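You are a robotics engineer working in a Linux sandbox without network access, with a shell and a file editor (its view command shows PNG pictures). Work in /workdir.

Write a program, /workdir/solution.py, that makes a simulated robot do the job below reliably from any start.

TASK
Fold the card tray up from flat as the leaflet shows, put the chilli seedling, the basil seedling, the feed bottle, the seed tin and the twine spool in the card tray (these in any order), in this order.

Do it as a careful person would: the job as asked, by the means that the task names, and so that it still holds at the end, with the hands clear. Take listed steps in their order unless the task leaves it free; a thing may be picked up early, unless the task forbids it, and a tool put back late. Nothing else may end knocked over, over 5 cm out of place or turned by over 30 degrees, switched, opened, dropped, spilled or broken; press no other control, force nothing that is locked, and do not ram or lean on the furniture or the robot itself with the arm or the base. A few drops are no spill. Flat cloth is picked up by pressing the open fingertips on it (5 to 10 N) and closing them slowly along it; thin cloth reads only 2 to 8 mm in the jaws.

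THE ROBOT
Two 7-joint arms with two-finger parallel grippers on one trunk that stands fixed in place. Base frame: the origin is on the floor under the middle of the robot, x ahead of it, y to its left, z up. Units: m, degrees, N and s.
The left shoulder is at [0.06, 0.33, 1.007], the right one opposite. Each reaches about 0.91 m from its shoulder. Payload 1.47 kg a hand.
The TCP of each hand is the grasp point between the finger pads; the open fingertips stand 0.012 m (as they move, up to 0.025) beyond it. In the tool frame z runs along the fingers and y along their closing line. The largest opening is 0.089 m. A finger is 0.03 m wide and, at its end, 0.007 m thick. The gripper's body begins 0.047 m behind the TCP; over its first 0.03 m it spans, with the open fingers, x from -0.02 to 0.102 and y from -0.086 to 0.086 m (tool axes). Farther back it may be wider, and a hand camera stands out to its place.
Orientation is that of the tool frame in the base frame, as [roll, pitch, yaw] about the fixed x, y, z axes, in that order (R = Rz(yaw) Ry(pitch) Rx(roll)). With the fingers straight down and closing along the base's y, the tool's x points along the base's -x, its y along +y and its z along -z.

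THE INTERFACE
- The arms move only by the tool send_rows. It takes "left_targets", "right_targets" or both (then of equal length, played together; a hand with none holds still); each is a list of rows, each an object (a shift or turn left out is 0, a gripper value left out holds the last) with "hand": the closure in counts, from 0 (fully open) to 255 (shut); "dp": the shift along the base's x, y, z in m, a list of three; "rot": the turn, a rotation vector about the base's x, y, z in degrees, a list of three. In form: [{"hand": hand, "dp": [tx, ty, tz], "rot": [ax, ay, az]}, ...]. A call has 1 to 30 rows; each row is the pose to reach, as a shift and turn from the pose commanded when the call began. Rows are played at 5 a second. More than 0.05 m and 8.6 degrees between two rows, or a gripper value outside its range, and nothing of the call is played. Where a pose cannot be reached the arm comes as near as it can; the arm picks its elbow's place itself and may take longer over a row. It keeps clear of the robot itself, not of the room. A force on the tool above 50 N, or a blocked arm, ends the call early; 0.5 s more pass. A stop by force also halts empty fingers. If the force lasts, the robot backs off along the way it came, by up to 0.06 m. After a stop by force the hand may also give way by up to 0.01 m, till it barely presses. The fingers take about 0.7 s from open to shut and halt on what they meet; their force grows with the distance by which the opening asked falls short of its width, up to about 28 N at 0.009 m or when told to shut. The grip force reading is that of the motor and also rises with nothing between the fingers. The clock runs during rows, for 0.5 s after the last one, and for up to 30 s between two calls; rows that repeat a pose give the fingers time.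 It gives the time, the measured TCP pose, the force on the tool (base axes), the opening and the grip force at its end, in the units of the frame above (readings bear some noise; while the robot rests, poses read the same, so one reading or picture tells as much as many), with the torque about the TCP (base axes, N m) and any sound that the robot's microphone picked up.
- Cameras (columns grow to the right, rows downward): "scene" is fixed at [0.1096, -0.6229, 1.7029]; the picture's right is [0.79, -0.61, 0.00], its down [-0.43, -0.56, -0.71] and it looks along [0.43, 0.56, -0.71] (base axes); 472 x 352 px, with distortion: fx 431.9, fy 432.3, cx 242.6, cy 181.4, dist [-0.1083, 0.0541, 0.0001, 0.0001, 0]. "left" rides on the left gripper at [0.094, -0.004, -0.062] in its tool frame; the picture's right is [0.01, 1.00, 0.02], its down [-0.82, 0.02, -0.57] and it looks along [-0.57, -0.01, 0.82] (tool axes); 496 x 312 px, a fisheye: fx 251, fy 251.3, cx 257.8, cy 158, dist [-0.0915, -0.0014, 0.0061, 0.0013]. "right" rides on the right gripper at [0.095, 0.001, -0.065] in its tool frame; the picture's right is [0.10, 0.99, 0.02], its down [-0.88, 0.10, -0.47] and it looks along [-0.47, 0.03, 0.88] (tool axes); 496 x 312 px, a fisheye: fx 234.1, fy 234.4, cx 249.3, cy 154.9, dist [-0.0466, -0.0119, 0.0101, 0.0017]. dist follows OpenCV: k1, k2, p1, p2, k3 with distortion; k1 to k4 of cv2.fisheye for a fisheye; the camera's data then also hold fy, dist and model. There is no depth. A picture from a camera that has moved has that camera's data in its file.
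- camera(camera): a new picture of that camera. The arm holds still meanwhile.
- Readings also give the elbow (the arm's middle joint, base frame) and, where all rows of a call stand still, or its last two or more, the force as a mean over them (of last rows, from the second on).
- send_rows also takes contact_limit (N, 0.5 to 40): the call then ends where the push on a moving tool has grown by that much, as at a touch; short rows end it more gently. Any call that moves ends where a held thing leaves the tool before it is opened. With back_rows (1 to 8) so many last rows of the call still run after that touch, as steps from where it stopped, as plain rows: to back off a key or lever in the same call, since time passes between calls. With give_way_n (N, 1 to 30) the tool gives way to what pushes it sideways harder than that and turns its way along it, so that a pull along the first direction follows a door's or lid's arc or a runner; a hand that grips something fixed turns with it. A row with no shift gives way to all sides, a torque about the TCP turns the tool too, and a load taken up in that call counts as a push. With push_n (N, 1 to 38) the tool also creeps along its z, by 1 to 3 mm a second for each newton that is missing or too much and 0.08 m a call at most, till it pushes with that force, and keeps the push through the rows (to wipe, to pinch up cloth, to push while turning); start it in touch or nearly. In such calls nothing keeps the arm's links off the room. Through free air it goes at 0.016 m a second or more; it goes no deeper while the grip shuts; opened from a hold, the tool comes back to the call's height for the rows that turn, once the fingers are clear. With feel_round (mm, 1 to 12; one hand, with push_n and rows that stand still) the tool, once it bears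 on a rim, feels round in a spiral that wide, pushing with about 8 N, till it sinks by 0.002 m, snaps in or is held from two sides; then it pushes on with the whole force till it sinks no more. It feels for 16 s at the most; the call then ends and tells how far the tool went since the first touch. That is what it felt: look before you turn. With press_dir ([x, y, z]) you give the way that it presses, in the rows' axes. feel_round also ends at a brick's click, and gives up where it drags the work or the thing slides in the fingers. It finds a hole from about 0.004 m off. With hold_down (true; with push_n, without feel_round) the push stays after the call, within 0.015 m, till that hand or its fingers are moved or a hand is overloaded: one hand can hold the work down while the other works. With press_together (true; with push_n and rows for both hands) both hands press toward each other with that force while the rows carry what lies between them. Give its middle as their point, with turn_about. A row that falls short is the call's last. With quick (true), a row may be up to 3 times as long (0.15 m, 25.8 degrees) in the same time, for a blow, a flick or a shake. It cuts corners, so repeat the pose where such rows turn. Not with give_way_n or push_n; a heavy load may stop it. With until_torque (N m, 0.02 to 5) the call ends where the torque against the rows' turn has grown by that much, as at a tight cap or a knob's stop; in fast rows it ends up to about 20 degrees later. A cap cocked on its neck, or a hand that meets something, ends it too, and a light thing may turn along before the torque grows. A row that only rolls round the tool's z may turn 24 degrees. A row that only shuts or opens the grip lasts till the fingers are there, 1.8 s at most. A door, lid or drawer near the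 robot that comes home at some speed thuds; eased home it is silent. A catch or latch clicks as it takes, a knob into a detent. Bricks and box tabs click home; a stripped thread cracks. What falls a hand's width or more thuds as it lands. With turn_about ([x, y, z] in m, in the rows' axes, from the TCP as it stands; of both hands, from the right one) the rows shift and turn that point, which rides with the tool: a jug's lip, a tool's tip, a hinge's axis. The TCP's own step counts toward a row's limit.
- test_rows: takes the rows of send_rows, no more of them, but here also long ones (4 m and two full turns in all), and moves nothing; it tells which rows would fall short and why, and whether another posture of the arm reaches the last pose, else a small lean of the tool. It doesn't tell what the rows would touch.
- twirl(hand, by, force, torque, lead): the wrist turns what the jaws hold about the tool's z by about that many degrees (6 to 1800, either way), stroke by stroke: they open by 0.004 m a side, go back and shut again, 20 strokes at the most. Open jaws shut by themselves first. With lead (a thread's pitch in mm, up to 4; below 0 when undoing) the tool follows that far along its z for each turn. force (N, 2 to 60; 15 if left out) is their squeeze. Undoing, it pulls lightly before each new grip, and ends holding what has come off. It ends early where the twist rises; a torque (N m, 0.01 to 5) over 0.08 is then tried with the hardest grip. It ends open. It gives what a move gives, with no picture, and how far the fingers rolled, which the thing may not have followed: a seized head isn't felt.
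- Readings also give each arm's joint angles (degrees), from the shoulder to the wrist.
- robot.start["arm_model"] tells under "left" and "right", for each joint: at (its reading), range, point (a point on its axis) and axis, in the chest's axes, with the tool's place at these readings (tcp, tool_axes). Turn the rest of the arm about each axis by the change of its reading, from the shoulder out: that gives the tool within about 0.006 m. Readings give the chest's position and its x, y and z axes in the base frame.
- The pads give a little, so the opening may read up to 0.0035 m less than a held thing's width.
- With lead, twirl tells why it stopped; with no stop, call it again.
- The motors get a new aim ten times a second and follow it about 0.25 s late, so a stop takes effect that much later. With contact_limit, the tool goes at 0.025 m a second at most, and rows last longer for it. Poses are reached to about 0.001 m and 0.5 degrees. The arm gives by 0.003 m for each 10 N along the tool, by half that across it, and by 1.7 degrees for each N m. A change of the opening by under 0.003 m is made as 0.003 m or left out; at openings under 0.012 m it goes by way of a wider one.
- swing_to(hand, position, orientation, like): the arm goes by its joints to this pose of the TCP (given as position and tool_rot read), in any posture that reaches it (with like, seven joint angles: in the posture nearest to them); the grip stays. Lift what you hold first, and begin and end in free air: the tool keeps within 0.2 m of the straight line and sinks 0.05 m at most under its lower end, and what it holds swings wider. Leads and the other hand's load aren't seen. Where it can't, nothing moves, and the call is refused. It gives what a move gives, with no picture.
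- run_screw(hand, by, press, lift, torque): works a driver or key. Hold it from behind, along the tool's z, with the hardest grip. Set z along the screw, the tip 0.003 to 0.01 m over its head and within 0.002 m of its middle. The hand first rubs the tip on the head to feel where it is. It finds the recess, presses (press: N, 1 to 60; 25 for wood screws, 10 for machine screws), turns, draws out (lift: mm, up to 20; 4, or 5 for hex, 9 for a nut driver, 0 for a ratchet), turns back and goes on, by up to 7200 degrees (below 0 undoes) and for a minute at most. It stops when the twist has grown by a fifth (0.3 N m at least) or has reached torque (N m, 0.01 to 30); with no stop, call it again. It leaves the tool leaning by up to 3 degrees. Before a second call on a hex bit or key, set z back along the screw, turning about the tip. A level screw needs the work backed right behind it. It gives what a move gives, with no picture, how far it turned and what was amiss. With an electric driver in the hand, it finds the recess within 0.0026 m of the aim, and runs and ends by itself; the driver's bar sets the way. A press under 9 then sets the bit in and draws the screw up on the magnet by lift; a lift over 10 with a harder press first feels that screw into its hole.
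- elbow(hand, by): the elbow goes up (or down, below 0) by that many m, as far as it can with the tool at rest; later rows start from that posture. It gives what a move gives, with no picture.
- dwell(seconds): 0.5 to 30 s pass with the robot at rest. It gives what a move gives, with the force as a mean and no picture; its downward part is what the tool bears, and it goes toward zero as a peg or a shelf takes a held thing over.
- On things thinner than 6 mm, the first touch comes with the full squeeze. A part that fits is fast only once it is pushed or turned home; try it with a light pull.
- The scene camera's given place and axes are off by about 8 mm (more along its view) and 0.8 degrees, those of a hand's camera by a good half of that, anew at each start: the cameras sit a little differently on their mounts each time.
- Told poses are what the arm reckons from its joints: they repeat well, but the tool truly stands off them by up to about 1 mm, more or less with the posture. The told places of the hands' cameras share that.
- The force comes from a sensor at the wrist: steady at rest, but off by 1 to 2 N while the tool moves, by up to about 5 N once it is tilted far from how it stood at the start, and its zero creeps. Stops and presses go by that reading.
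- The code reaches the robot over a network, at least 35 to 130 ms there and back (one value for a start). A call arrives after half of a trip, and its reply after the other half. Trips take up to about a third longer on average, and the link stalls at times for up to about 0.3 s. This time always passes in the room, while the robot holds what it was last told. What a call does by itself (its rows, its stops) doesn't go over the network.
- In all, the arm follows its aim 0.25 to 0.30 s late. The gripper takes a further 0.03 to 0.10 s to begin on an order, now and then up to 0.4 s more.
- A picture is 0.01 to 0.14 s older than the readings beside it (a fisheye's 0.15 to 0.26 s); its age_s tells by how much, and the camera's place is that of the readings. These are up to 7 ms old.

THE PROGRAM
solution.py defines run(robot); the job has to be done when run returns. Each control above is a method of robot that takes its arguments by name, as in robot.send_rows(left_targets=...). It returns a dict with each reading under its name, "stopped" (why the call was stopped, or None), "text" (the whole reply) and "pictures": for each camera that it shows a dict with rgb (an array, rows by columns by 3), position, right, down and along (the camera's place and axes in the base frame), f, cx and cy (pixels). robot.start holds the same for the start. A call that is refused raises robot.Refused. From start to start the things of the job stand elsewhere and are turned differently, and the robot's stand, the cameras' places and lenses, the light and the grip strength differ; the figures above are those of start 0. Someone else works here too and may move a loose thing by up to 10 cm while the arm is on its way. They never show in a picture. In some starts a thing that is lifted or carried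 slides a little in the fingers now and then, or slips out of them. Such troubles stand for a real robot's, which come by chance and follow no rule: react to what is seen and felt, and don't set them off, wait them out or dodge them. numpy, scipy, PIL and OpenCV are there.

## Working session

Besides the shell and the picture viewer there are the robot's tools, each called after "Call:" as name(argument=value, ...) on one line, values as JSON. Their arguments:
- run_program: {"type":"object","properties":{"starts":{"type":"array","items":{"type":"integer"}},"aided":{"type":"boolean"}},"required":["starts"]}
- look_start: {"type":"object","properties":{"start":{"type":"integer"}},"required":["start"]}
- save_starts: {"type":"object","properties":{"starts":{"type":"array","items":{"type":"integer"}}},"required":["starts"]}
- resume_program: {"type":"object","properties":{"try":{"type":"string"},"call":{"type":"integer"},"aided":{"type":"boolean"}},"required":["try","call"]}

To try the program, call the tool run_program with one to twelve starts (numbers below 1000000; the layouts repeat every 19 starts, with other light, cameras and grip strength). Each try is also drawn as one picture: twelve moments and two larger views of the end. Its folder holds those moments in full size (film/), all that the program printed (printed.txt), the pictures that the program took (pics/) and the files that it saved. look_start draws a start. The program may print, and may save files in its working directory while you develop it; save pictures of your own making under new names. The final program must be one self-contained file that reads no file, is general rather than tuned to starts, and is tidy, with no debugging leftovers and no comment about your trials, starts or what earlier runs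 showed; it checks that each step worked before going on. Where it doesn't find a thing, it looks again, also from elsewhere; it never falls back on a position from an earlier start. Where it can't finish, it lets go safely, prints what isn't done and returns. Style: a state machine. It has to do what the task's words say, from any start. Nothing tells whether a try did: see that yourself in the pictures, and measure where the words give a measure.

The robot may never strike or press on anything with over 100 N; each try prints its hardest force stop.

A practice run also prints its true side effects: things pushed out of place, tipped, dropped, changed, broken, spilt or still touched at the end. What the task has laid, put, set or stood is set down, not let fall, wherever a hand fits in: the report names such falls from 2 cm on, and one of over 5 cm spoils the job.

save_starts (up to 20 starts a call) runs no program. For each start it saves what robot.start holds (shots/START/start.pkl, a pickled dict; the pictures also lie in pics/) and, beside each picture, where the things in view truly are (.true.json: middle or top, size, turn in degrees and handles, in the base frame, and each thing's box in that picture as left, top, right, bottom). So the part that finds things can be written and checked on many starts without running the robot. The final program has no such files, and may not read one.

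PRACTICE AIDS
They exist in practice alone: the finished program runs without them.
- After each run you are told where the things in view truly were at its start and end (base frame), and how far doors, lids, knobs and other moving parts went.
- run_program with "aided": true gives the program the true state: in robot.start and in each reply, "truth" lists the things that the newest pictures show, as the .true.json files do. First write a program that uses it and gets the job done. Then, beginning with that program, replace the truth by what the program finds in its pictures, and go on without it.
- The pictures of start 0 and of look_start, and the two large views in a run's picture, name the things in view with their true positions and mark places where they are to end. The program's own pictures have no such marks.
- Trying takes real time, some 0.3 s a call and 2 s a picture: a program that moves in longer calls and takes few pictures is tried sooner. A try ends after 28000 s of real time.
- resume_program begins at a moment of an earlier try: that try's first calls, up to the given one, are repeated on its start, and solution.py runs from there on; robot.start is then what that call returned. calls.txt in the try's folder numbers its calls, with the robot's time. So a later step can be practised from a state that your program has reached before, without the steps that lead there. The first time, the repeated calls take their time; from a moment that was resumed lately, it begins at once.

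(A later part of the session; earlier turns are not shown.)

```bash
cd /workdir && wc -l src/*.py && cat src/00_head.py src/10_arm.py src/20_tray.py
```

```text
   64 src/00_head.py
  233 src/10_arm.py
   74 src/20_tray.py
  237 src/30_view.py
   82 src/35_things.py
   28 src/40_eyes.py
  259 src/50_fold.py
  148 src/60_pack.py
  376 src/70_job.py
 1501 total
"""Fold a roll-end card tray from its flat blank and pack five small things into it."""
import collections
import contextlib
import copy
import enum
import itertools
import math
import re

import cv2
import numpy as np
from scipy import ndimage, optimize
from scipy.spatial.transform import Rotation

X, Y, Z = np.eye(3)
HANDS = ("left", "right")


class Trouble(Exception):
    """A step did not come out as it should."""


def sind(a):
    return np.sin(np.radians(a))


def cosd(a):
    return np.cos(np.radians(a))


def unit(v):
    v = np.asarray(v, float)
    return v / np.linalg.norm(v)


def apart(a, b):
    """The level distance between two places."""
    return math.hypot(a[0] - b[0], a[1] - b[1])


def turn(axis, degrees):
    return Rotation.from_rotvec(unit(axis) * math.radians(degrees)).as_matrix()


def turn_between(a, b):
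    """The rotation vector, in degrees, that takes orientation a to b."""
    return np.degrees(Rotation.from_matrix(b @ a.T).as_rotvec())


def upright(azimuth):
    """Fingers straight down, the hand's camera toward this compass angle."""
    x = np.array([cosd(azimuth), sind(azimuth), 0.0])
    return np.column_stack([x, np.cross(-Z, x), -Z])


def azimuth_of(rot):
    return math.degrees(math.atan2(rot[1, 0], rot[0, 0]))


def leaning(rot, toward, degrees):
    """The orientation with the wrist tipped toward a level direction."""
    return turn(np.cross(Z, toward), degrees) @ rot


# ---------------------------------------------------------------- arms

OPEN = 0.089
FINGER_HALF_WIDTH = 0.015
FINGER_END = 0.006
JOINT_STIFFNESS = np.array([1500, 1500, 1000, 1000, 1000, 800, 800])  # N m per radian


def tip_length(width):
    """How far the fingertips stand beyond the TCP: they swing on 55 mm links."""
    return math.sqrt(0.055 ** 2 - (width / 2 - 0.009) ** 2) - 0.0293


class Kinematics:
    """One arm's joint model, to judge reach and to pick elbow-up postures."""

    def __init__(self, start, hand):
        model, chest = start["arm_model"][hand], np.array(start["chest position"])
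        self.at, self.range = np.radians(model["at"]), np.radians(model["range"])
        self.points = np.array(model["point"]) + chest
        self.axes = np.array([unit(a) for a in model["axis"]])
        self.cross = [np.cross(np.eye(3), a) for a in self.axes]
        self.tcp, self.rot = np.array(model["tcp"]) + chest, np.array(model["tool_axes"]).T
        self.shoulder = self.points[0]

    def forward(self, q):
        rot, shift, points, axes = np.eye(3), np.zeros(3), [], []
        for point, axis, k, d in zip(self.points, self.axes, self.cross, q - self.at):
            points.append(rot @ point + shift)
            axes.append(rot @ axis)
            step = np.eye(3) + math.sin(d) * k + (1 - math.cos(d)) * k @ k
            shift, rot = shift + rot @ (point - step @ point), rot @ step
        return rot @ self.tcp + shift, rot @ self.rot, np.array(points), np.array(axes)

    def posture(self, pos, rot):
        """Joint angles in degrees for this pose, or None where it is out of reach."""
        wrist = pos - 0.25 * rot[:, 2] - self.shoulder
        q = np.array([self.axes[0, 2] * math.atan2(wrist[1], wrist[0]), 0.3, 0, 1.5, 0, 1.2, 0])
        centring = np.array([0, 0, 0.3, 0, 0.1, 0, 0])
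        for i in range(45):
            at, at_rot, points, axes = self.forward(q)
            error = np.r_[pos - at, 0.3 * np.radians(turn_between(at_rot, rot))]
            jac = np.vstack([np.cross(axes, at - points).T, 0.3 * axes.T])
            inverse = jac.T @ np.linalg.inv(jac @ jac.T + 4e-4 * np.eye(6))
            dq = inverse @ error
            if i < 32:
                dq -= (np.eye(7) - inverse @ jac) @ (centring * q)
            q = q + dq / max(1, np.abs(dq).max() / 0.4)
            q[6] = (q[6] + math.pi) % (2 * math.pi) - math.pi
            q[:6] = np.clip(q[:6], self.range[:6, 0] + 0.03, self.range[:6, 1] - 0.03)
        return np.degrees(q) if np.linalg.norm(error) < 5e-4 else None

    def reaches(self, pos, rot, spare=0.02):
        return self.posture(pos + spare * unit((pos - self.shoulder) * [1, 1, 0]), rot) is not None


class Arm:
    """One arm. Its places are those of the point midway between the fingertips' ends."""

    def __init__(self, rig, hand):
        self.rig, self.hand = rig, hand
        self.end = 1 if hand == "left" else -1
        self.model = Kinematics(rig.robot.start, hand)
        self.opening = self.read("width")
        self.aim = self.tcp()
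        self.crept = self.carrying = False
        self.most_give = 0.029  # an arm that lags much farther behind its aim counts as blocked

    def read(self, name):
        return self.rig.reply[f"{self.hand}_{name}"]

    def tcp(self):
        rot = Rotation.from_euler("xyz", self.read("tool_rot"), degrees=True).as_matrix()
        return np.array(self.read("position")), rot

    def force(self):
        return np.array(self.read("ft_force"))

    def tip(self):
        pos, rot = self.tcp()
        return pos + rot[:, 2] * tip_length(self.read("width"))

    def aimed_tip(self):
        return self.aim[0] + self.aim[1][:, 2] * tip_length(self.opening)

    def give(self, force):
        """How far the fingertips yield to a force: aiming that far beyond a contact exerts it."""
        _, _, points, axes = self.model.forward(np.radians(self.read("joint angles")))
        levers = np.cross(axes, self.tip() - points)
        along = self.tcp()[1][:, 2]
        return levers.T @ (levers @ force / JOINT_STIFFNESS) + 0.00015 * (force + along * (along @ force))

    def _rows(self, way, step):
        tip, rot, width = self.aimed_tip(), self.aim[1], self.opening
        for to_tip, to_rot, to_width in way:
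            to_tip = tip if to_tip is None else np.asarray(to_tip, float)
            to_rot = rot if to_rot is None else to_rot
            to_width = width if to_width is None else float(np.clip(to_width, 0, OPEN))
            spin = turn_between(rot, to_rot)
            count = max(1, math.ceil(np.linalg.norm(to_tip - tip) / step),
                        math.ceil(np.linalg.norm(spin) / 8), math.ceil(abs(to_width - width) / step))
            for part in np.arange(1, count + 1) / count:
                r = Rotation.from_rotvec(np.radians(spin) * part).as_matrix() @ rot
                w = width + (to_width - width) * part
                yield tip + (to_tip - tip) * part - r[:, 2] * tip_length(w), r, w
            tip, rot, width = to_tip, to_rot, to_width

    def follow(self, way, step=0.035, **options):
        """Go through (place, orientation, opening) points; None keeps the last. Tells why it stopped."""
        rows = list(self._rows(way, step))
        while rows:
            played, targets = min(len(rows), 30), []
            for pos, rot, width in rows[:played]:
                row = {"dp": (pos - self.aim[0]).tolist(), "rot": turn_between(self.aim[1], rot).tolist()}
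                if width != self.opening:
                    row["hand"], self.opening = round(255 * (1 - width / OPEN)), width
                targets.append(row)
            reply = self.rig.call("send_rows", **{self.hand + "_targets": targets}, **options)
            self.aim = rows[played - 1][:2]
            if re.search("passed its limit|was blocked", reply["text"]):
                self.rig.overloaded()
                raise Trouble(f"the {self.hand} arm's move was stopped by a hard push")
            if "out of reach" in reply["text"]:
                self.aim = self.tcp()
                raise Trouble(f"the {self.hand} arm does not reach far enough")
            if reply["stopped"]:
                slipped = re.search(r"in row (\d+).*left the tool", reply["text"])
                self.aim = self.tcp()
                if self.carrying or not slipped:
                    return reply["stopped"]
                played, self.opening = max(1, int(slipped[1]) - 1), self.read("width")
            else:
                self._reckon(options.get("press_dir"))
            del rows[:played]
        return None

    def _reckon(self, pressed):
        """Keep track of the aim, which the robot moves by itself while it presses."""
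        if pressed:
            creep = (self.tip() - self.give(self.force()) - self.aimed_tip()) @ pressed
            self.aim, self.crept = (self.aim[0] + creep * np.array(pressed), self.aim[1]), True
        elif np.linalg.norm(self.force()) < 1.0 and (self.crept or np.linalg.norm(self.tcp()[0] - self.aim[0]) > 0.002):
            self.aim, self.crept = self.tcp(), False

    def go(self, tip=None, rot=None, width=None, **options):
        return self.follow([(tip, rot, width)], **options)

    def shift(self, by, **options):
        return self.go(self.aimed_tip() + by, **options)

    def travel(self, tip, rot, width, over):
        """Go straight up to at least some height, across, and down to a pose."""
        self.relax()
        here = self.aimed_tip()
        way = [(np.r_[here[:2], max(here[2], over)], None, None), (np.r_[tip[:2], max(tip[2], over)], rot, width)]
        if abs(azimuth_of(rot) - azimuth_of(self.aim[1])) > 150:
            way.insert(1, ((way[0][0] + way[1][0]) / 2, upright(0), None))
        self.follow(way + [(tip, None, None)] * int(tip[2] < over))

    def swing(self, tip, rot):
        """Go by the joints, through free air, into the elbow-up posture for a pose."""
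        pos = tip - rot[:, 2] * tip_length(self.opening)
        like = self.model.posture(pos, rot)
        if like is None:
            raise Trouble(f"the {self.hand} arm cannot reach {np.round(tip, 2)}")
        self.rig.call("swing_to", hand=self.hand, position=pos.tolist(), like=like.tolist(),
                      orientation=Rotation.from_matrix(rot).as_euler("xyz", degrees=True).tolist())
        self.aim = self.tcp()

    def touch_down(self, depth, force=2.0):
        """Go down gently until the fingers bear on something; gives their height there."""
        if not self.shift(-depth * Z, step=0.002, contact_limit=force):
            raise Trouble(f"the {self.hand} hand felt nothing under it")
        return self.tip()[2]

    def press(self, toward, force, way=(), rest=0, **options):
        """Keep up a push in one direction while following a way and for some rows after it."""
        return self.follow([*way] + [(None, None, None)] * rest, push_n=force, press_dir=toward.tolist(), **options)

    def hold_down(self, force, brace=np.zeros(3)):
        """Press on what lies under the fingers until moved again, and sideways with the brace's share of that force."""
        force = min(force, self.most_give / np.linalg.norm(self.give(brace - Z)))
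        for share in (0.8, 1, 1, 1):
            lead = self.give(share * force * (brace - Z) + self.force())
            try:
                self.press(-Z, share * force, [(self.aimed_tip() + lead * [1, 1, 0.6], None, None)],
                           rest=3, step=0.004, hold_down=True)
            except Trouble:
                self.most_give *= 0.9
                raise
            if np.linalg.norm(force * (brace - Z) + self.force()) < (1.0 if brace.any() else 2.0):
                break

    def drag(self, shifts, force):
        """Press on the card under the fingers and slide it over the table."""
        start = self.tip() + self.give(-force * Z)
        lead = self.give(0.38 * force * unit(shifts[-1]))
        self.go(start, step=0.004)
        self.press(-Z, force, [(start + lead + by, None, None) for by in shifts], rest=2, step=0.008)
        self.relax()

    def relax(self):
        """Take the load off the fingers without dragging what they bear on."""
        if np.linalg.norm(self.force()) > 2.5:
            self.go(self.tip(), step=0.008)


class Rig:
    """The robot and its newest readings."""

    def __init__(self, robot):
        self.robot, self.reply = robot, robot.start
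        self.clicks = 0
        self.left, self.right = (Arm(self, hand) for hand in HANDS)

    def arm(self, end):
        """The arm on the side of the tray's left (1) or right (-1) end."""
        return self.left if end > 0 else self.right

    def overloaded(self):
        """After a stop by force the robot has moved both arms' aims."""
        for arm in (self.left, self.right):
            pos, rot = arm.tcp()
            arm.aim, arm.crept = (pos - arm.give(arm.force()), rot), True

    def call(self, control, **arguments):
        reply = getattr(self.robot, control)(**arguments)
        if "left_position" in reply:
            self.reply = reply
        self.clicks += sum(line.count("click") for line in reply["text"].splitlines() if line.startswith("heard"))
        return reply


# ---------------------------------------------------------------- the tray

BOTH = (-1, 1)
CARD = 0.003
TOP_STRIP = 0.007
PLACE = ("x", "y", "yaw")
SIZE = ("length", "width", "height")


class Tray:
    """The tray's place, size and crease angles.

    Its x runs from the front wall (side -1) to the back wall (side 1), its y from the right end (-1)
    to the left end (1), its z up from the table.
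    """

    def __init__(self, table):
        self.values = dict(x=0.5, y=0.2, z=table, yaw=0.0, length=0.22, width=0.135, height=0.055)
        self.values.update({(crease, i): 0.0 for crease in ("wall", "outer", "top", "inner") for i in BOTH})
        self.values.update({("ear", side, end): 0.0 for side in BOTH for end in BOTH})

    def __getitem__(self, key):
        return self.values[key]

    def __setitem__(self, key, value):
        self.values[key] = value

    def axes(self):
        c, s = cosd(self["yaw"]), sind(self["yaw"])
        return np.array([[c, s, 0], [-s, c, 0], [0, 0, 1]])

    def at(self, x=0.0, y=0.0, z=0.0):
        return np.array([self["x"], self["y"], self["z"]]) + np.array([x, y, z]) @ self.axes()

    def local(self, point):
        return self.axes() @ (point - self.at())

    def measures(self):
        """Half the floor's width, half its length, and the walls' height."""
        return self["width"] / 2, self["length"] / 2, self["height"]

    def panels(self):
        """Each panel's outline halfway through the card, and its normal."""
        w, l, h = self.measures()
        plain = [(np.zeros(3), X, Y, [(-w, -l), (w, -l), (w, l), (-w, l)])]
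        for side in BOTH:
            root, up = side * w * X, side * cosd(self["wall", side]) * X + sind(self["wall", side]) * Z
            inward, hinge, ear = np.cross(up, side * Y), l - CARD, 0.935 * w
            plain.append((root, Y, up, [(-hinge, 0), (hinge, 0), (hinge, h), (-hinge, h)]))
            for end in BOTH:
                along = end * cosd(self["ear", side, end]) * Y + sind(self["ear", side, end]) * inward
                outline = [(0, 0.003), (ear, 0.003), (ear, 0.64 * h), (0.62 * ear, h - 0.0047), (0, h - 0.0018)]
                plain.append((root + end * hinge * Y, along, up, outline))
        for end in BOTH:
            root, angle = end * l * Y, 0
            for crease, run, near, far in (("outer", h, w + 0.001, w + 0.001), ("top", TOP_STRIP, w - 0.0026, w - 0.0026),
                                           ("inner", h - 0.0015, w - 0.0026, w - 0.0056)):
                angle += self[crease, end]
                along = end * cosd(angle) * Y + sind(angle) * Z
                plain.append((root, X, along, [(-near, 0), (near, 0), (far, run), (-far, run)]))
                root = root + run * along
        axes, origin = self.axes(), self.at(z=CARD / 2)
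        return [(origin + (root + np.array(outline) @ [a, b]) @ axes, np.cross(a, b) @ axes)
                for root, a, b, outline in plain]

    def faces(self, eye):
        """The panels' outlines as an eye sees them: the near face, with the cut edge on top of a raised panel."""
        faces = []
        for outline, normal in self.panels():
            raised = np.minimum((outline[:, 2:] - outline[:, 2].min()) / 0.05, 1)
            faces.append(outline + normal * math.copysign(CARD / 2, normal @ (eye - outline[0])) * (1 - 1.7 * raised ** 2))
        return faces
```

```bash
cd /workdir && cat src/30_view.py src/35_things.py
```

```text
# ---------------------------------------------------------------- pictures

CARD_WARMTH = 0.5  # by how much log(red / blue) of the card exceeds that of the grey table
MAP_STEP = 0.004


def box(xs, ys, zs):
    return np.array([[x, y, z] for x in xs for y in ys for z in zs])


def hand_boxes(width):
    """The two fingers, the gripper with its camera and the wrist, as boxes in the tool frame."""
    tip, parts = tip_length(width), []
    for side in BOTH:
        parts.append(box((-0.016, 0.016), side * (width / 2 + np.array([-0.001, 0.012])), (tip - 0.045, tip + 0.001)))
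        parts.append(box((-0.021, 0.021), side * (width / 2 + np.array([-0.004, 0.04])), (-0.09, tip - 0.04)))
    return parts + [box((-0.045, 0.045), (-0.06, 0.06), (-0.33, -0.047)), box((0, 0.125), (-0.05, 0.05), (-0.11, -0.047))]


class View:
    """A picture of a hand's camera. The mount holds that camera's shift (m) and turn (rad) on its bracket."""

    def __init__(self, picture, mount):
        self.picture, self.mount = picture, mount
        self.rgb = picture["rgb"].astype(np.float32)
        self.logs = np.log(cv2.GaussianBlur(self.rgb, (0, 0), 0.7) + 6)
        self.shape = self.rgb.shape[:2]
        rows, columns = np.indices(self.shape)
        self.clear = (np.hypot(columns - picture["cx"], rows - picture["cy"]) < 0.47 * self.shape[1]).astype(np.uint8)
        self.clear[:2] = self.clear[-2:] = 0
        self.exposure = math.log(self.rgb[self.clear > 0].mean() + 6)

    def eye(self):
        return self.picture["position"] + self.mount[:3] @ self.axes()

    def axes(self):
        return np.array([self.picture[name] for name in ("right", "down", "along")])

    def project(self, points):
        """Column and row of points in the base frame."""
        c, k = self.picture, self.picture["dist"]
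        seen = (points - self.eye()) @ self.axes().T
        seen = seen + np.cross(self.mount[3:], seen)
        off = np.hypot(seen[..., 0], seen[..., 1]) + 1e-9
        angle = np.minimum(np.arctan2(off, seen[..., 2]), 1.5)
        if c.get("model") == "fisheye":
            radius = angle * np.polyval([*k[::-1], 1], angle ** 2)
        else:
            radius = np.minimum(np.tan(angle), 1.3)
            radius = radius * np.polyval([k[4], k[1], k[0], 1], radius ** 2)
        return seen[..., :2] * (radius / off)[..., None] * [c["f"], c["fy"]] + [c["cx"], c["cy"]]

    def draw(self, shapes):
        """The pixels that some flat outlines cover."""
        return np.minimum(self.paint(shapes), 1)

    def paint(self, shapes):
        """For each pixel, the number of the last outline that covers it."""
        numbers = np.zeros(self.shape, np.uint8)
        for number, corners in enumerate(shapes, 1):
            points = np.concatenate(np.linspace(corners, np.roll(corners, -1, 0), 6, endpoint=False, axis=1))
            cv2.fillPoly(numbers, [np.round(self.project(points) * 16).astype(np.int32)], number, shift=4)
        return numbers

    def hide(self, corners):
        """Leave out the pixels behind a box."""
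        if ((corners - self.eye()) @ self.axes()[2]).max() > 0:
            hull = cv2.convexHull(np.round(self.project(corners)).astype(np.int32))
            cv2.fillConvexPoly(self.clear, hull, 0)
            cv2.polylines(self.clear, [hull], True, 0, 12)

    def card(self, tray):
        """The pixels that show the tray."""
        return (self.draw(tray.faces(self.eye())) & self.clear) > 0

    def card_warmth(self, tray):
        """The warmth that the card has in this picture."""
        warmth = (self.logs[..., 0] - self.logs[..., 2])[self.card(tray)]
        return np.percentile(warmth, 55) if len(warmth) > 300 else CARD_WARMTH


def sample(image, pixels):
    pixels = pixels.astype(np.float32)
    return cv2.remap(image.astype(np.float32, copy=False), pixels[..., 0], pixels[..., 1], cv2.INTER_LINEAR)


def level_grid(centre, reach, step):
    """Points of a level square: rows along x, columns along y."""
    offsets = np.arange(-round(reach / step), round(reach / step) + 1) * step
    return centre + offsets[:, None, None] * X + offsets[None, :, None] * Y


def search_tray(view, tray, reach, turns, scales=(1.0,)):
    """Move the tray to where its outline suits the warm colours in a view best; gives the match, up to 1."""
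    half = round(0.3 / MAP_STEP)
    grid = level_grid(tray.at(), reach + half * MAP_STEP, MAP_STEP)
    pixels, eye = view.project(grid), view.eye()
    clear = (sample(view.clear, pixels) > 0.99).astype(np.float32)
    logs = sample(view.logs, pixels)
    if clear.sum() < 1000:
        return 0.0
    logs -= np.median(logs[clear > 0], axis=0)
    warm = (logs[..., 0] - logs[..., 2] + 0.5 * np.minimum(logs[..., 1] + 0.3, 0)).clip(-0.6, 0.6) * clear
    start, best = dict(tray.values), (0.0, {})

    def summed(image, template):
        return cv2.matchTemplate(image, template, cv2.TM_CCORR)

    for by, scale in itertools.product(turns, scales):
        trial = {"yaw": start["yaw"] + by, **{key: start[key] * scale for key in SIZE}}
        tray.values.update(trial)
        inside = np.zeros((2 * half + 1, 2 * half + 1), np.float32)
        for face in tray.faces(eye):
            cast = eye + (face - eye) * ((tray["z"] - eye[2]) / (face[:, 2] - eye[2]))[:, None] - tray.at()
            cv2.fillPoly(inside, [np.round(cast[:, 1::-1] / MAP_STEP + half).astype(np.int32)], 1)
        around = cv2.dilate(inside, np.ones((11, 11))) - inside
        inside -= 0.9 * cv2.erode(inside, np.ones((11, 11)))
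        n_in, n_out = summed(clear, inside) + 1, summed(clear, around) + 1
        mean_in, mean_out = summed(warm, inside) / n_in, summed(warm, around) / n_out
        spread = np.sqrt(np.maximum(summed(warm ** 2, inside) / n_in - mean_in ** 2, 0))
        match = (mean_in - mean_out - spread) / CARD_WARMTH * np.minimum(1, np.minimum(n_in, n_out) / (0.35 * around.sum()))
        row, column = np.unravel_index(match.argmax(), match.shape)
        if match[row, column] > best[0]:
            best = match[row, column], dict(zip("xy", grid[row + half, column + half]), **trial)
    tray.values.update({**start, **best[1]})
    return best[0]


def find_edges(view, tray, reach):
    """Where the card ends near the tray's outline, within some pixels.

    Gives the outline's points (as weights on the faces' corners), their normals in the picture,
    the pixels found, and how many points were looked at.
    """
    faces = tray.faces(view.eye())
    corners, mask = np.concatenate(faces), view.draw(faces)
    pairs = [(first + i, first + (i + 1) % len(face))
             for first, face in zip(np.cumsum([0] + [len(f) for f in faces]), faces) for i in range(len(face))]
    weights, tangents, one = [], [], np.eye(len(corners))
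    for i, j in pairs:
        length = np.linalg.norm(corners[j] - corners[i])
        for part in np.arange(0.005, length - 0.004, 0.004) / length:
            weights.append(one[i] * (1 - part) + one[j] * part)
            tangents.append((corners[j] - corners[i]) * 0.001 / length)
    weights = np.array(weights)
    pixels = view.project(weights @ corners)
    normals = (view.project(weights @ corners + tangents) - pixels)[:, ::-1] * [1, -1]
    normals /= np.linalg.norm(normals, axis=1, keepdims=True) + 1e-9

    def across(image, offsets):
        return sample(image, pixels[:, None] + normals[:, None] * np.array(offsets)[:, None])

    normals *= np.where(across(mask, [2.5]) > 0.5, -1, 1)
    offsets = np.arange(-reach - 3, reach + 3.1, 0.5)
    looked = ((across(mask, [2.5, 4, 6]).max(1) < 0.1) & (across(mask, [-2, -4]).min(1) > 0.9)
              & (across(view.clear, offsets).min(1) > 0.99))
    warmth = view.card_warmth(tray)
    colours = across(view.rgb, offsets)
    card = colours[..., 0] - math.exp(warmth - CARD_WARMTH) * colours[..., 2]
    fall = -ndimage.gaussian_filter1d(card, 2, axis=1, order=1)
    k, rows = fall[:, 6:-6].argmax(1) + 6, np.arange(len(fall))
    before, peak, after = (fall[rows, k + d] for d in (-1, 0, 1))
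    found = offsets[k] + 0.25 * (after - before) / np.maximum(2 * peak - before - after, 1e-3)
    logs = np.log(colours + 6)
    inner, outer = ((logs[..., 0] - logs[..., 2] - warmth)[rows, k + d] for d in (-6, 6))
    good = looked & (peak >= np.maximum(before, after)) & (inner > -0.25) & (inner - outer > 0.18)
    return weights[good], normals[good], (pixels + normals * found[:, None])[good], looked.sum()


def fit_tray(views, tray, free, mounts=(), reaches=(10, 5, 3)):
    """Fit some of the tray's values, and cameras' mounts, to its outline; gives the share of it that fits."""
    spreads = np.array([0.02 if key in ("x", "y", "z") + SIZE else 10.0 for key in free]
                       + ([0.004] * 3 + [0.008] * 3) * len(mounts))
    expected = np.r_[[tray[key] for key in free], np.zeros(6 * len(mounts))]
    guess = (np.concatenate([[tray[key] for key in free], *mounts]) - expected) / spreads

    def misses(scaled, edges):
        values = expected + scaled * spreads
        tray.values.update(zip(free, values))
        for mount, part in zip(mounts, values[len(free):].reshape(-1, 6)):
            mount[:] = part
        return np.concatenate([((view.project(weights @ np.concatenate(tray.faces(view.eye()))) - found) * normals).sum(1)
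                               for view, (weights, normals, found, _) in zip(views, edges)])

    for reach in reaches:
        edges = [find_edges(view, tray, reach) for view in views]
        for _ in range(2):
            miss = misses(guess, edges)
            jac = np.column_stack([(misses(guess + nudge, edges) - miss) * 1e3 for nudge in np.eye(len(guess)) / 1e3])
            move = np.zeros(len(guess))
            for width in (1, 0.5, 0.25, 0.2, 0.2):
                trust = jac.T / (1 + ((miss + jac @ move) / (width * reach)) ** 2)
                move = -np.linalg.solve(trust @ jac + 2 * np.eye(len(guess)), trust @ miss + 2 * guess)
            guess = guess + move
    return (np.abs(misses(guess, edges)) < 1.5).sum() / max(40, sum(found[3] for found in edges))


def choose_shape(views, tray, shapes):
    """Give the tray those of some sets of crease angles that suit the card's colour and edges best."""
    scores = np.zeros(len(shapes))
    for view in views:
        eye = view.eye()
        card = np.clip((view.logs[..., 0] - view.logs[..., 2] - view.card_warmth(tray)) / 0.15 + 1.5, -1, 1) * view.clear
        edges = []
        for order in ((0, 1), (1, 0)):
            slope = cv2.dilate((cv2.Sobel(view.logs, cv2.CV_32F, *order) ** 2).sum(2) / 64, np.ones((3, 3)))
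            edges.append((slope / (slope + 0.04 ** 2) - 0.45) * view.clear)
        for i, shape in enumerate(shapes):
            tray.values.update(shape)
            numbers = view.paint(sorted(tray.faces(eye), key=lambda face: (
                face[:, 2].max() > tray["z"] + 0.01, -np.linalg.norm(face.mean(0) - eye))))
            drawn = edges[0][1:][numbers[1:] != numbers[:-1]].sum() + edges[1][:, 1:][numbers[:, 1:] != numbers[:, :-1]].sum()
            scores[i] += card[numbers > 0].sum() + 8 * drawn
    tray.values.update(shapes[scores.argmax()])


def find_mat(views, tray):
    """The middle of the front edge of the green mat under the blank, and the mat's turn."""
    grid = level_grid(tray.at(), 0.42, MAP_STEP)
    green, seen, card = (np.zeros(grid.shape[:2]) for _ in range(3))
    for view in views:
        pixels, tint = view.project(grid), view.logs @ np.float32([-0.7, 1, -0.3])
        clear = sample(view.clear, pixels) > 0.99
        green += clear * (sample(tint, pixels) - np.median(tint[view.card(tray)]))
        seen += clear
        card += sample(view.draw(tray.faces(view.eye())), pixels)
    green /= np.maximum(seen, 1)
    rim = ndimage.binary_dilation(card > 0.5, iterations=5) & (card < 0.5) & (seen > 0)
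    patches, _ = ndimage.label(ndimage.binary_opening(green > np.percentile(green[rim], 80) - 0.08, np.ones((4, 4))))
    points = grid[np.isin(patches, patches[rim]) & (patches > 0)]
    if not 0.02 < len(points) * MAP_STEP ** 2 < 0.2:
        raise Trouble("the mat is not to be seen")
    yaw = (cv2.minAreaRect(points[:, :2].astype(np.float32))[2] + 45) % 90 - 45
    local = points @ turn(Z, yaw)
    return turn(Z, yaw) @ [local[:, 0].min(), (local[:, 1].min() + local[:, 1].max()) / 2, tray["z"]], yaw


# ---------------------------------------------------------------- the things

BOARD = 0.008
FINE_STEP = 0.00125
TINTS = np.float32([[1 / 3, 1, -0.5], [1 / 3, 0, 1], [1 / 3, -1, -0.5]])
# Each kind's round top (height, radius, radius of a hole, colour as brightness, warmth and greenness), how many
# there are, their whole height and width, and the fingertips' height over their foot.
Kind = collections.namedtuple("Kind", "name top radius hole colour count height width grip_height")
TIN = Kind("seed tin", 0.041, 0.0195, 0, (0.57, 0.0, 0.0), 1, 0.044, 0.040, 0.021)
BOTTLE = Kind("feed bottle", 0.077, 0.0103, 0, (-0.03, -0.14, 0.48), 1, 0.08, 0.035, 0.026)
SEEDLING = Kind("seedling", 0.035, 0.018, 0, (-0.55, 0.35, 0.1), 2, 0.08, 0.038, 0.018)
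SPOOL = Kind("twine spool", 0.049, 0.0175, 0.0053, (0.0, 0.34, 0.0), 1, 0.052, 0.038, 0.02)
KINDS = (TIN, BOTTLE, SEEDLING, SPOOL)
Thing = collections.namedtuple("Thing", "kind top radius match")


def top_matches(views, kind, grid, radii):
    """For each radius, how well each point of a level grid suits the middle of a thing's top."""
    edges, coloured = 0, 0
    for view in views:
        pixels = view.project(grid)
        logs, share = sample(view.logs, pixels), (sample(view.clear, pixels) > 0.99) / len(views)
        slope = (cv2.Sobel(logs, cv2.CV_32F, 0, 1) + 1j * cv2.Sobel(logs, cv2.CV_32F, 1, 0)) / 8
        edge = (slope ** 2).sum(2) / ((np.abs(slope) ** 2).sum(2) + 0.03 ** 2)
        edges = edges + share * np.array([edge, edge ** 2 / (np.abs(edge) + 1e-6)])
        unlike = ((logs - view.exposure) @ TINTS - kind.colour) / [0.35, 0.22, 0.2]
        coloured = coloured + share * np.exp(-0.5 * (unlike ** 2).sum(2))
    offsets = level_grid(np.zeros(3), 0.025, FINE_STEP) @ [1, 1j, 0]

    def roundness(radius):
        ring = np.maximum(0, 1 - np.abs(np.abs(offsets) - radius) / FINE_STEP)
        kernels = [ring / ring.sum() * np.exp(order * 1j * np.angle(offsets)) for order in (2, 4)]
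        return sum(cv2.filter2D(part(edge), -1, part(kernel))
                   for edge, kernel in zip(edges, kernels) for part in (np.real, np.imag)) / 2

    disc = np.abs(offsets) < 0.8 * kind.radius
    likeness = np.minimum(1, 2.5 * cv2.filter2D(coloured, -1, disc / disc.sum()))
    rims = np.array([roundness(radius) for radius in radii])
    return likeness * ((rims + roundness(kind.hole)) / 2 if kind.hole else rims)


def find_things(views, centre, reach):
    """The things that stand upright within reach of a place on the table."""
    grid, peaks = level_grid(centre, reach, FINE_STEP), []
    for kind in KINDS:
        heights, radii = np.arange(0.88 * kind.top, 1.1 * kind.top + BOARD, 0.003), kind.radius * np.linspace(0.87, 1.13, 6)
        matches = np.array([top_matches(views, kind, grid + z * Z, radii) for z in heights])
        best = matches.max((0, 1))
        for row, column in np.argwhere((best == ndimage.maximum_filter(best, 21)) & (best > 0.25)):
            z, r = np.unravel_index(matches[..., row, column].argmax(), matches.shape[:2])
            peaks.append(Thing(kind, grid[row, column] + heights[z] * Z, radii[r], best[row, column]))
    return distinct(peaks)


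def distinct(candidates):
    """The best matches: no two at one place, and no more of a kind than there are."""
    things = []
    for candidate in sorted(candidates, key=lambda thing: -thing.match):
        if (sum(thing.kind is candidate.kind for thing in things) < candidate.kind.count
                and all(apart(thing.top, candidate.top) > 0.028 for thing in things)):
            things.append(candidate)
    return things


def match_at(views, thing, cells):
    """How well a thing's top suits the views within some grid cells of its place."""
    grids = [level_grid(thing.top + dz * Z, (24 + cells) * FINE_STEP, FINE_STEP) for dz in (-0.004, -0.002, 0, 0.002)]
    radii = thing.radius * np.linspace(0.9, 1.1, 5)
    return max(top_matches(views, thing.kind, grid, radii)[:, 24:-24, 24:-24].max() for grid in grids)


def stands_in_tray(views, tray, thing):
    """Whether a thing stands upright where it was set. A pot is as brown as the card, so a seedling is told by its leaves."""
    if thing.kind is not SEEDLING:
        return match_at(views, thing, 8) > 0.25
    crown, unlike = level_grid(thing.top + 0.028 * Z, 0.011, FINE_STEP), []
    for view in views:
        greenness = view.logs @ TINTS[:, 2]
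        unlike.append(np.abs(sample(greenness, view.project(crown)) - np.median(greenness[view.card(tray)])))
    return (np.median(unlike, axis=0) > 0.07).mean() > 0.45
```

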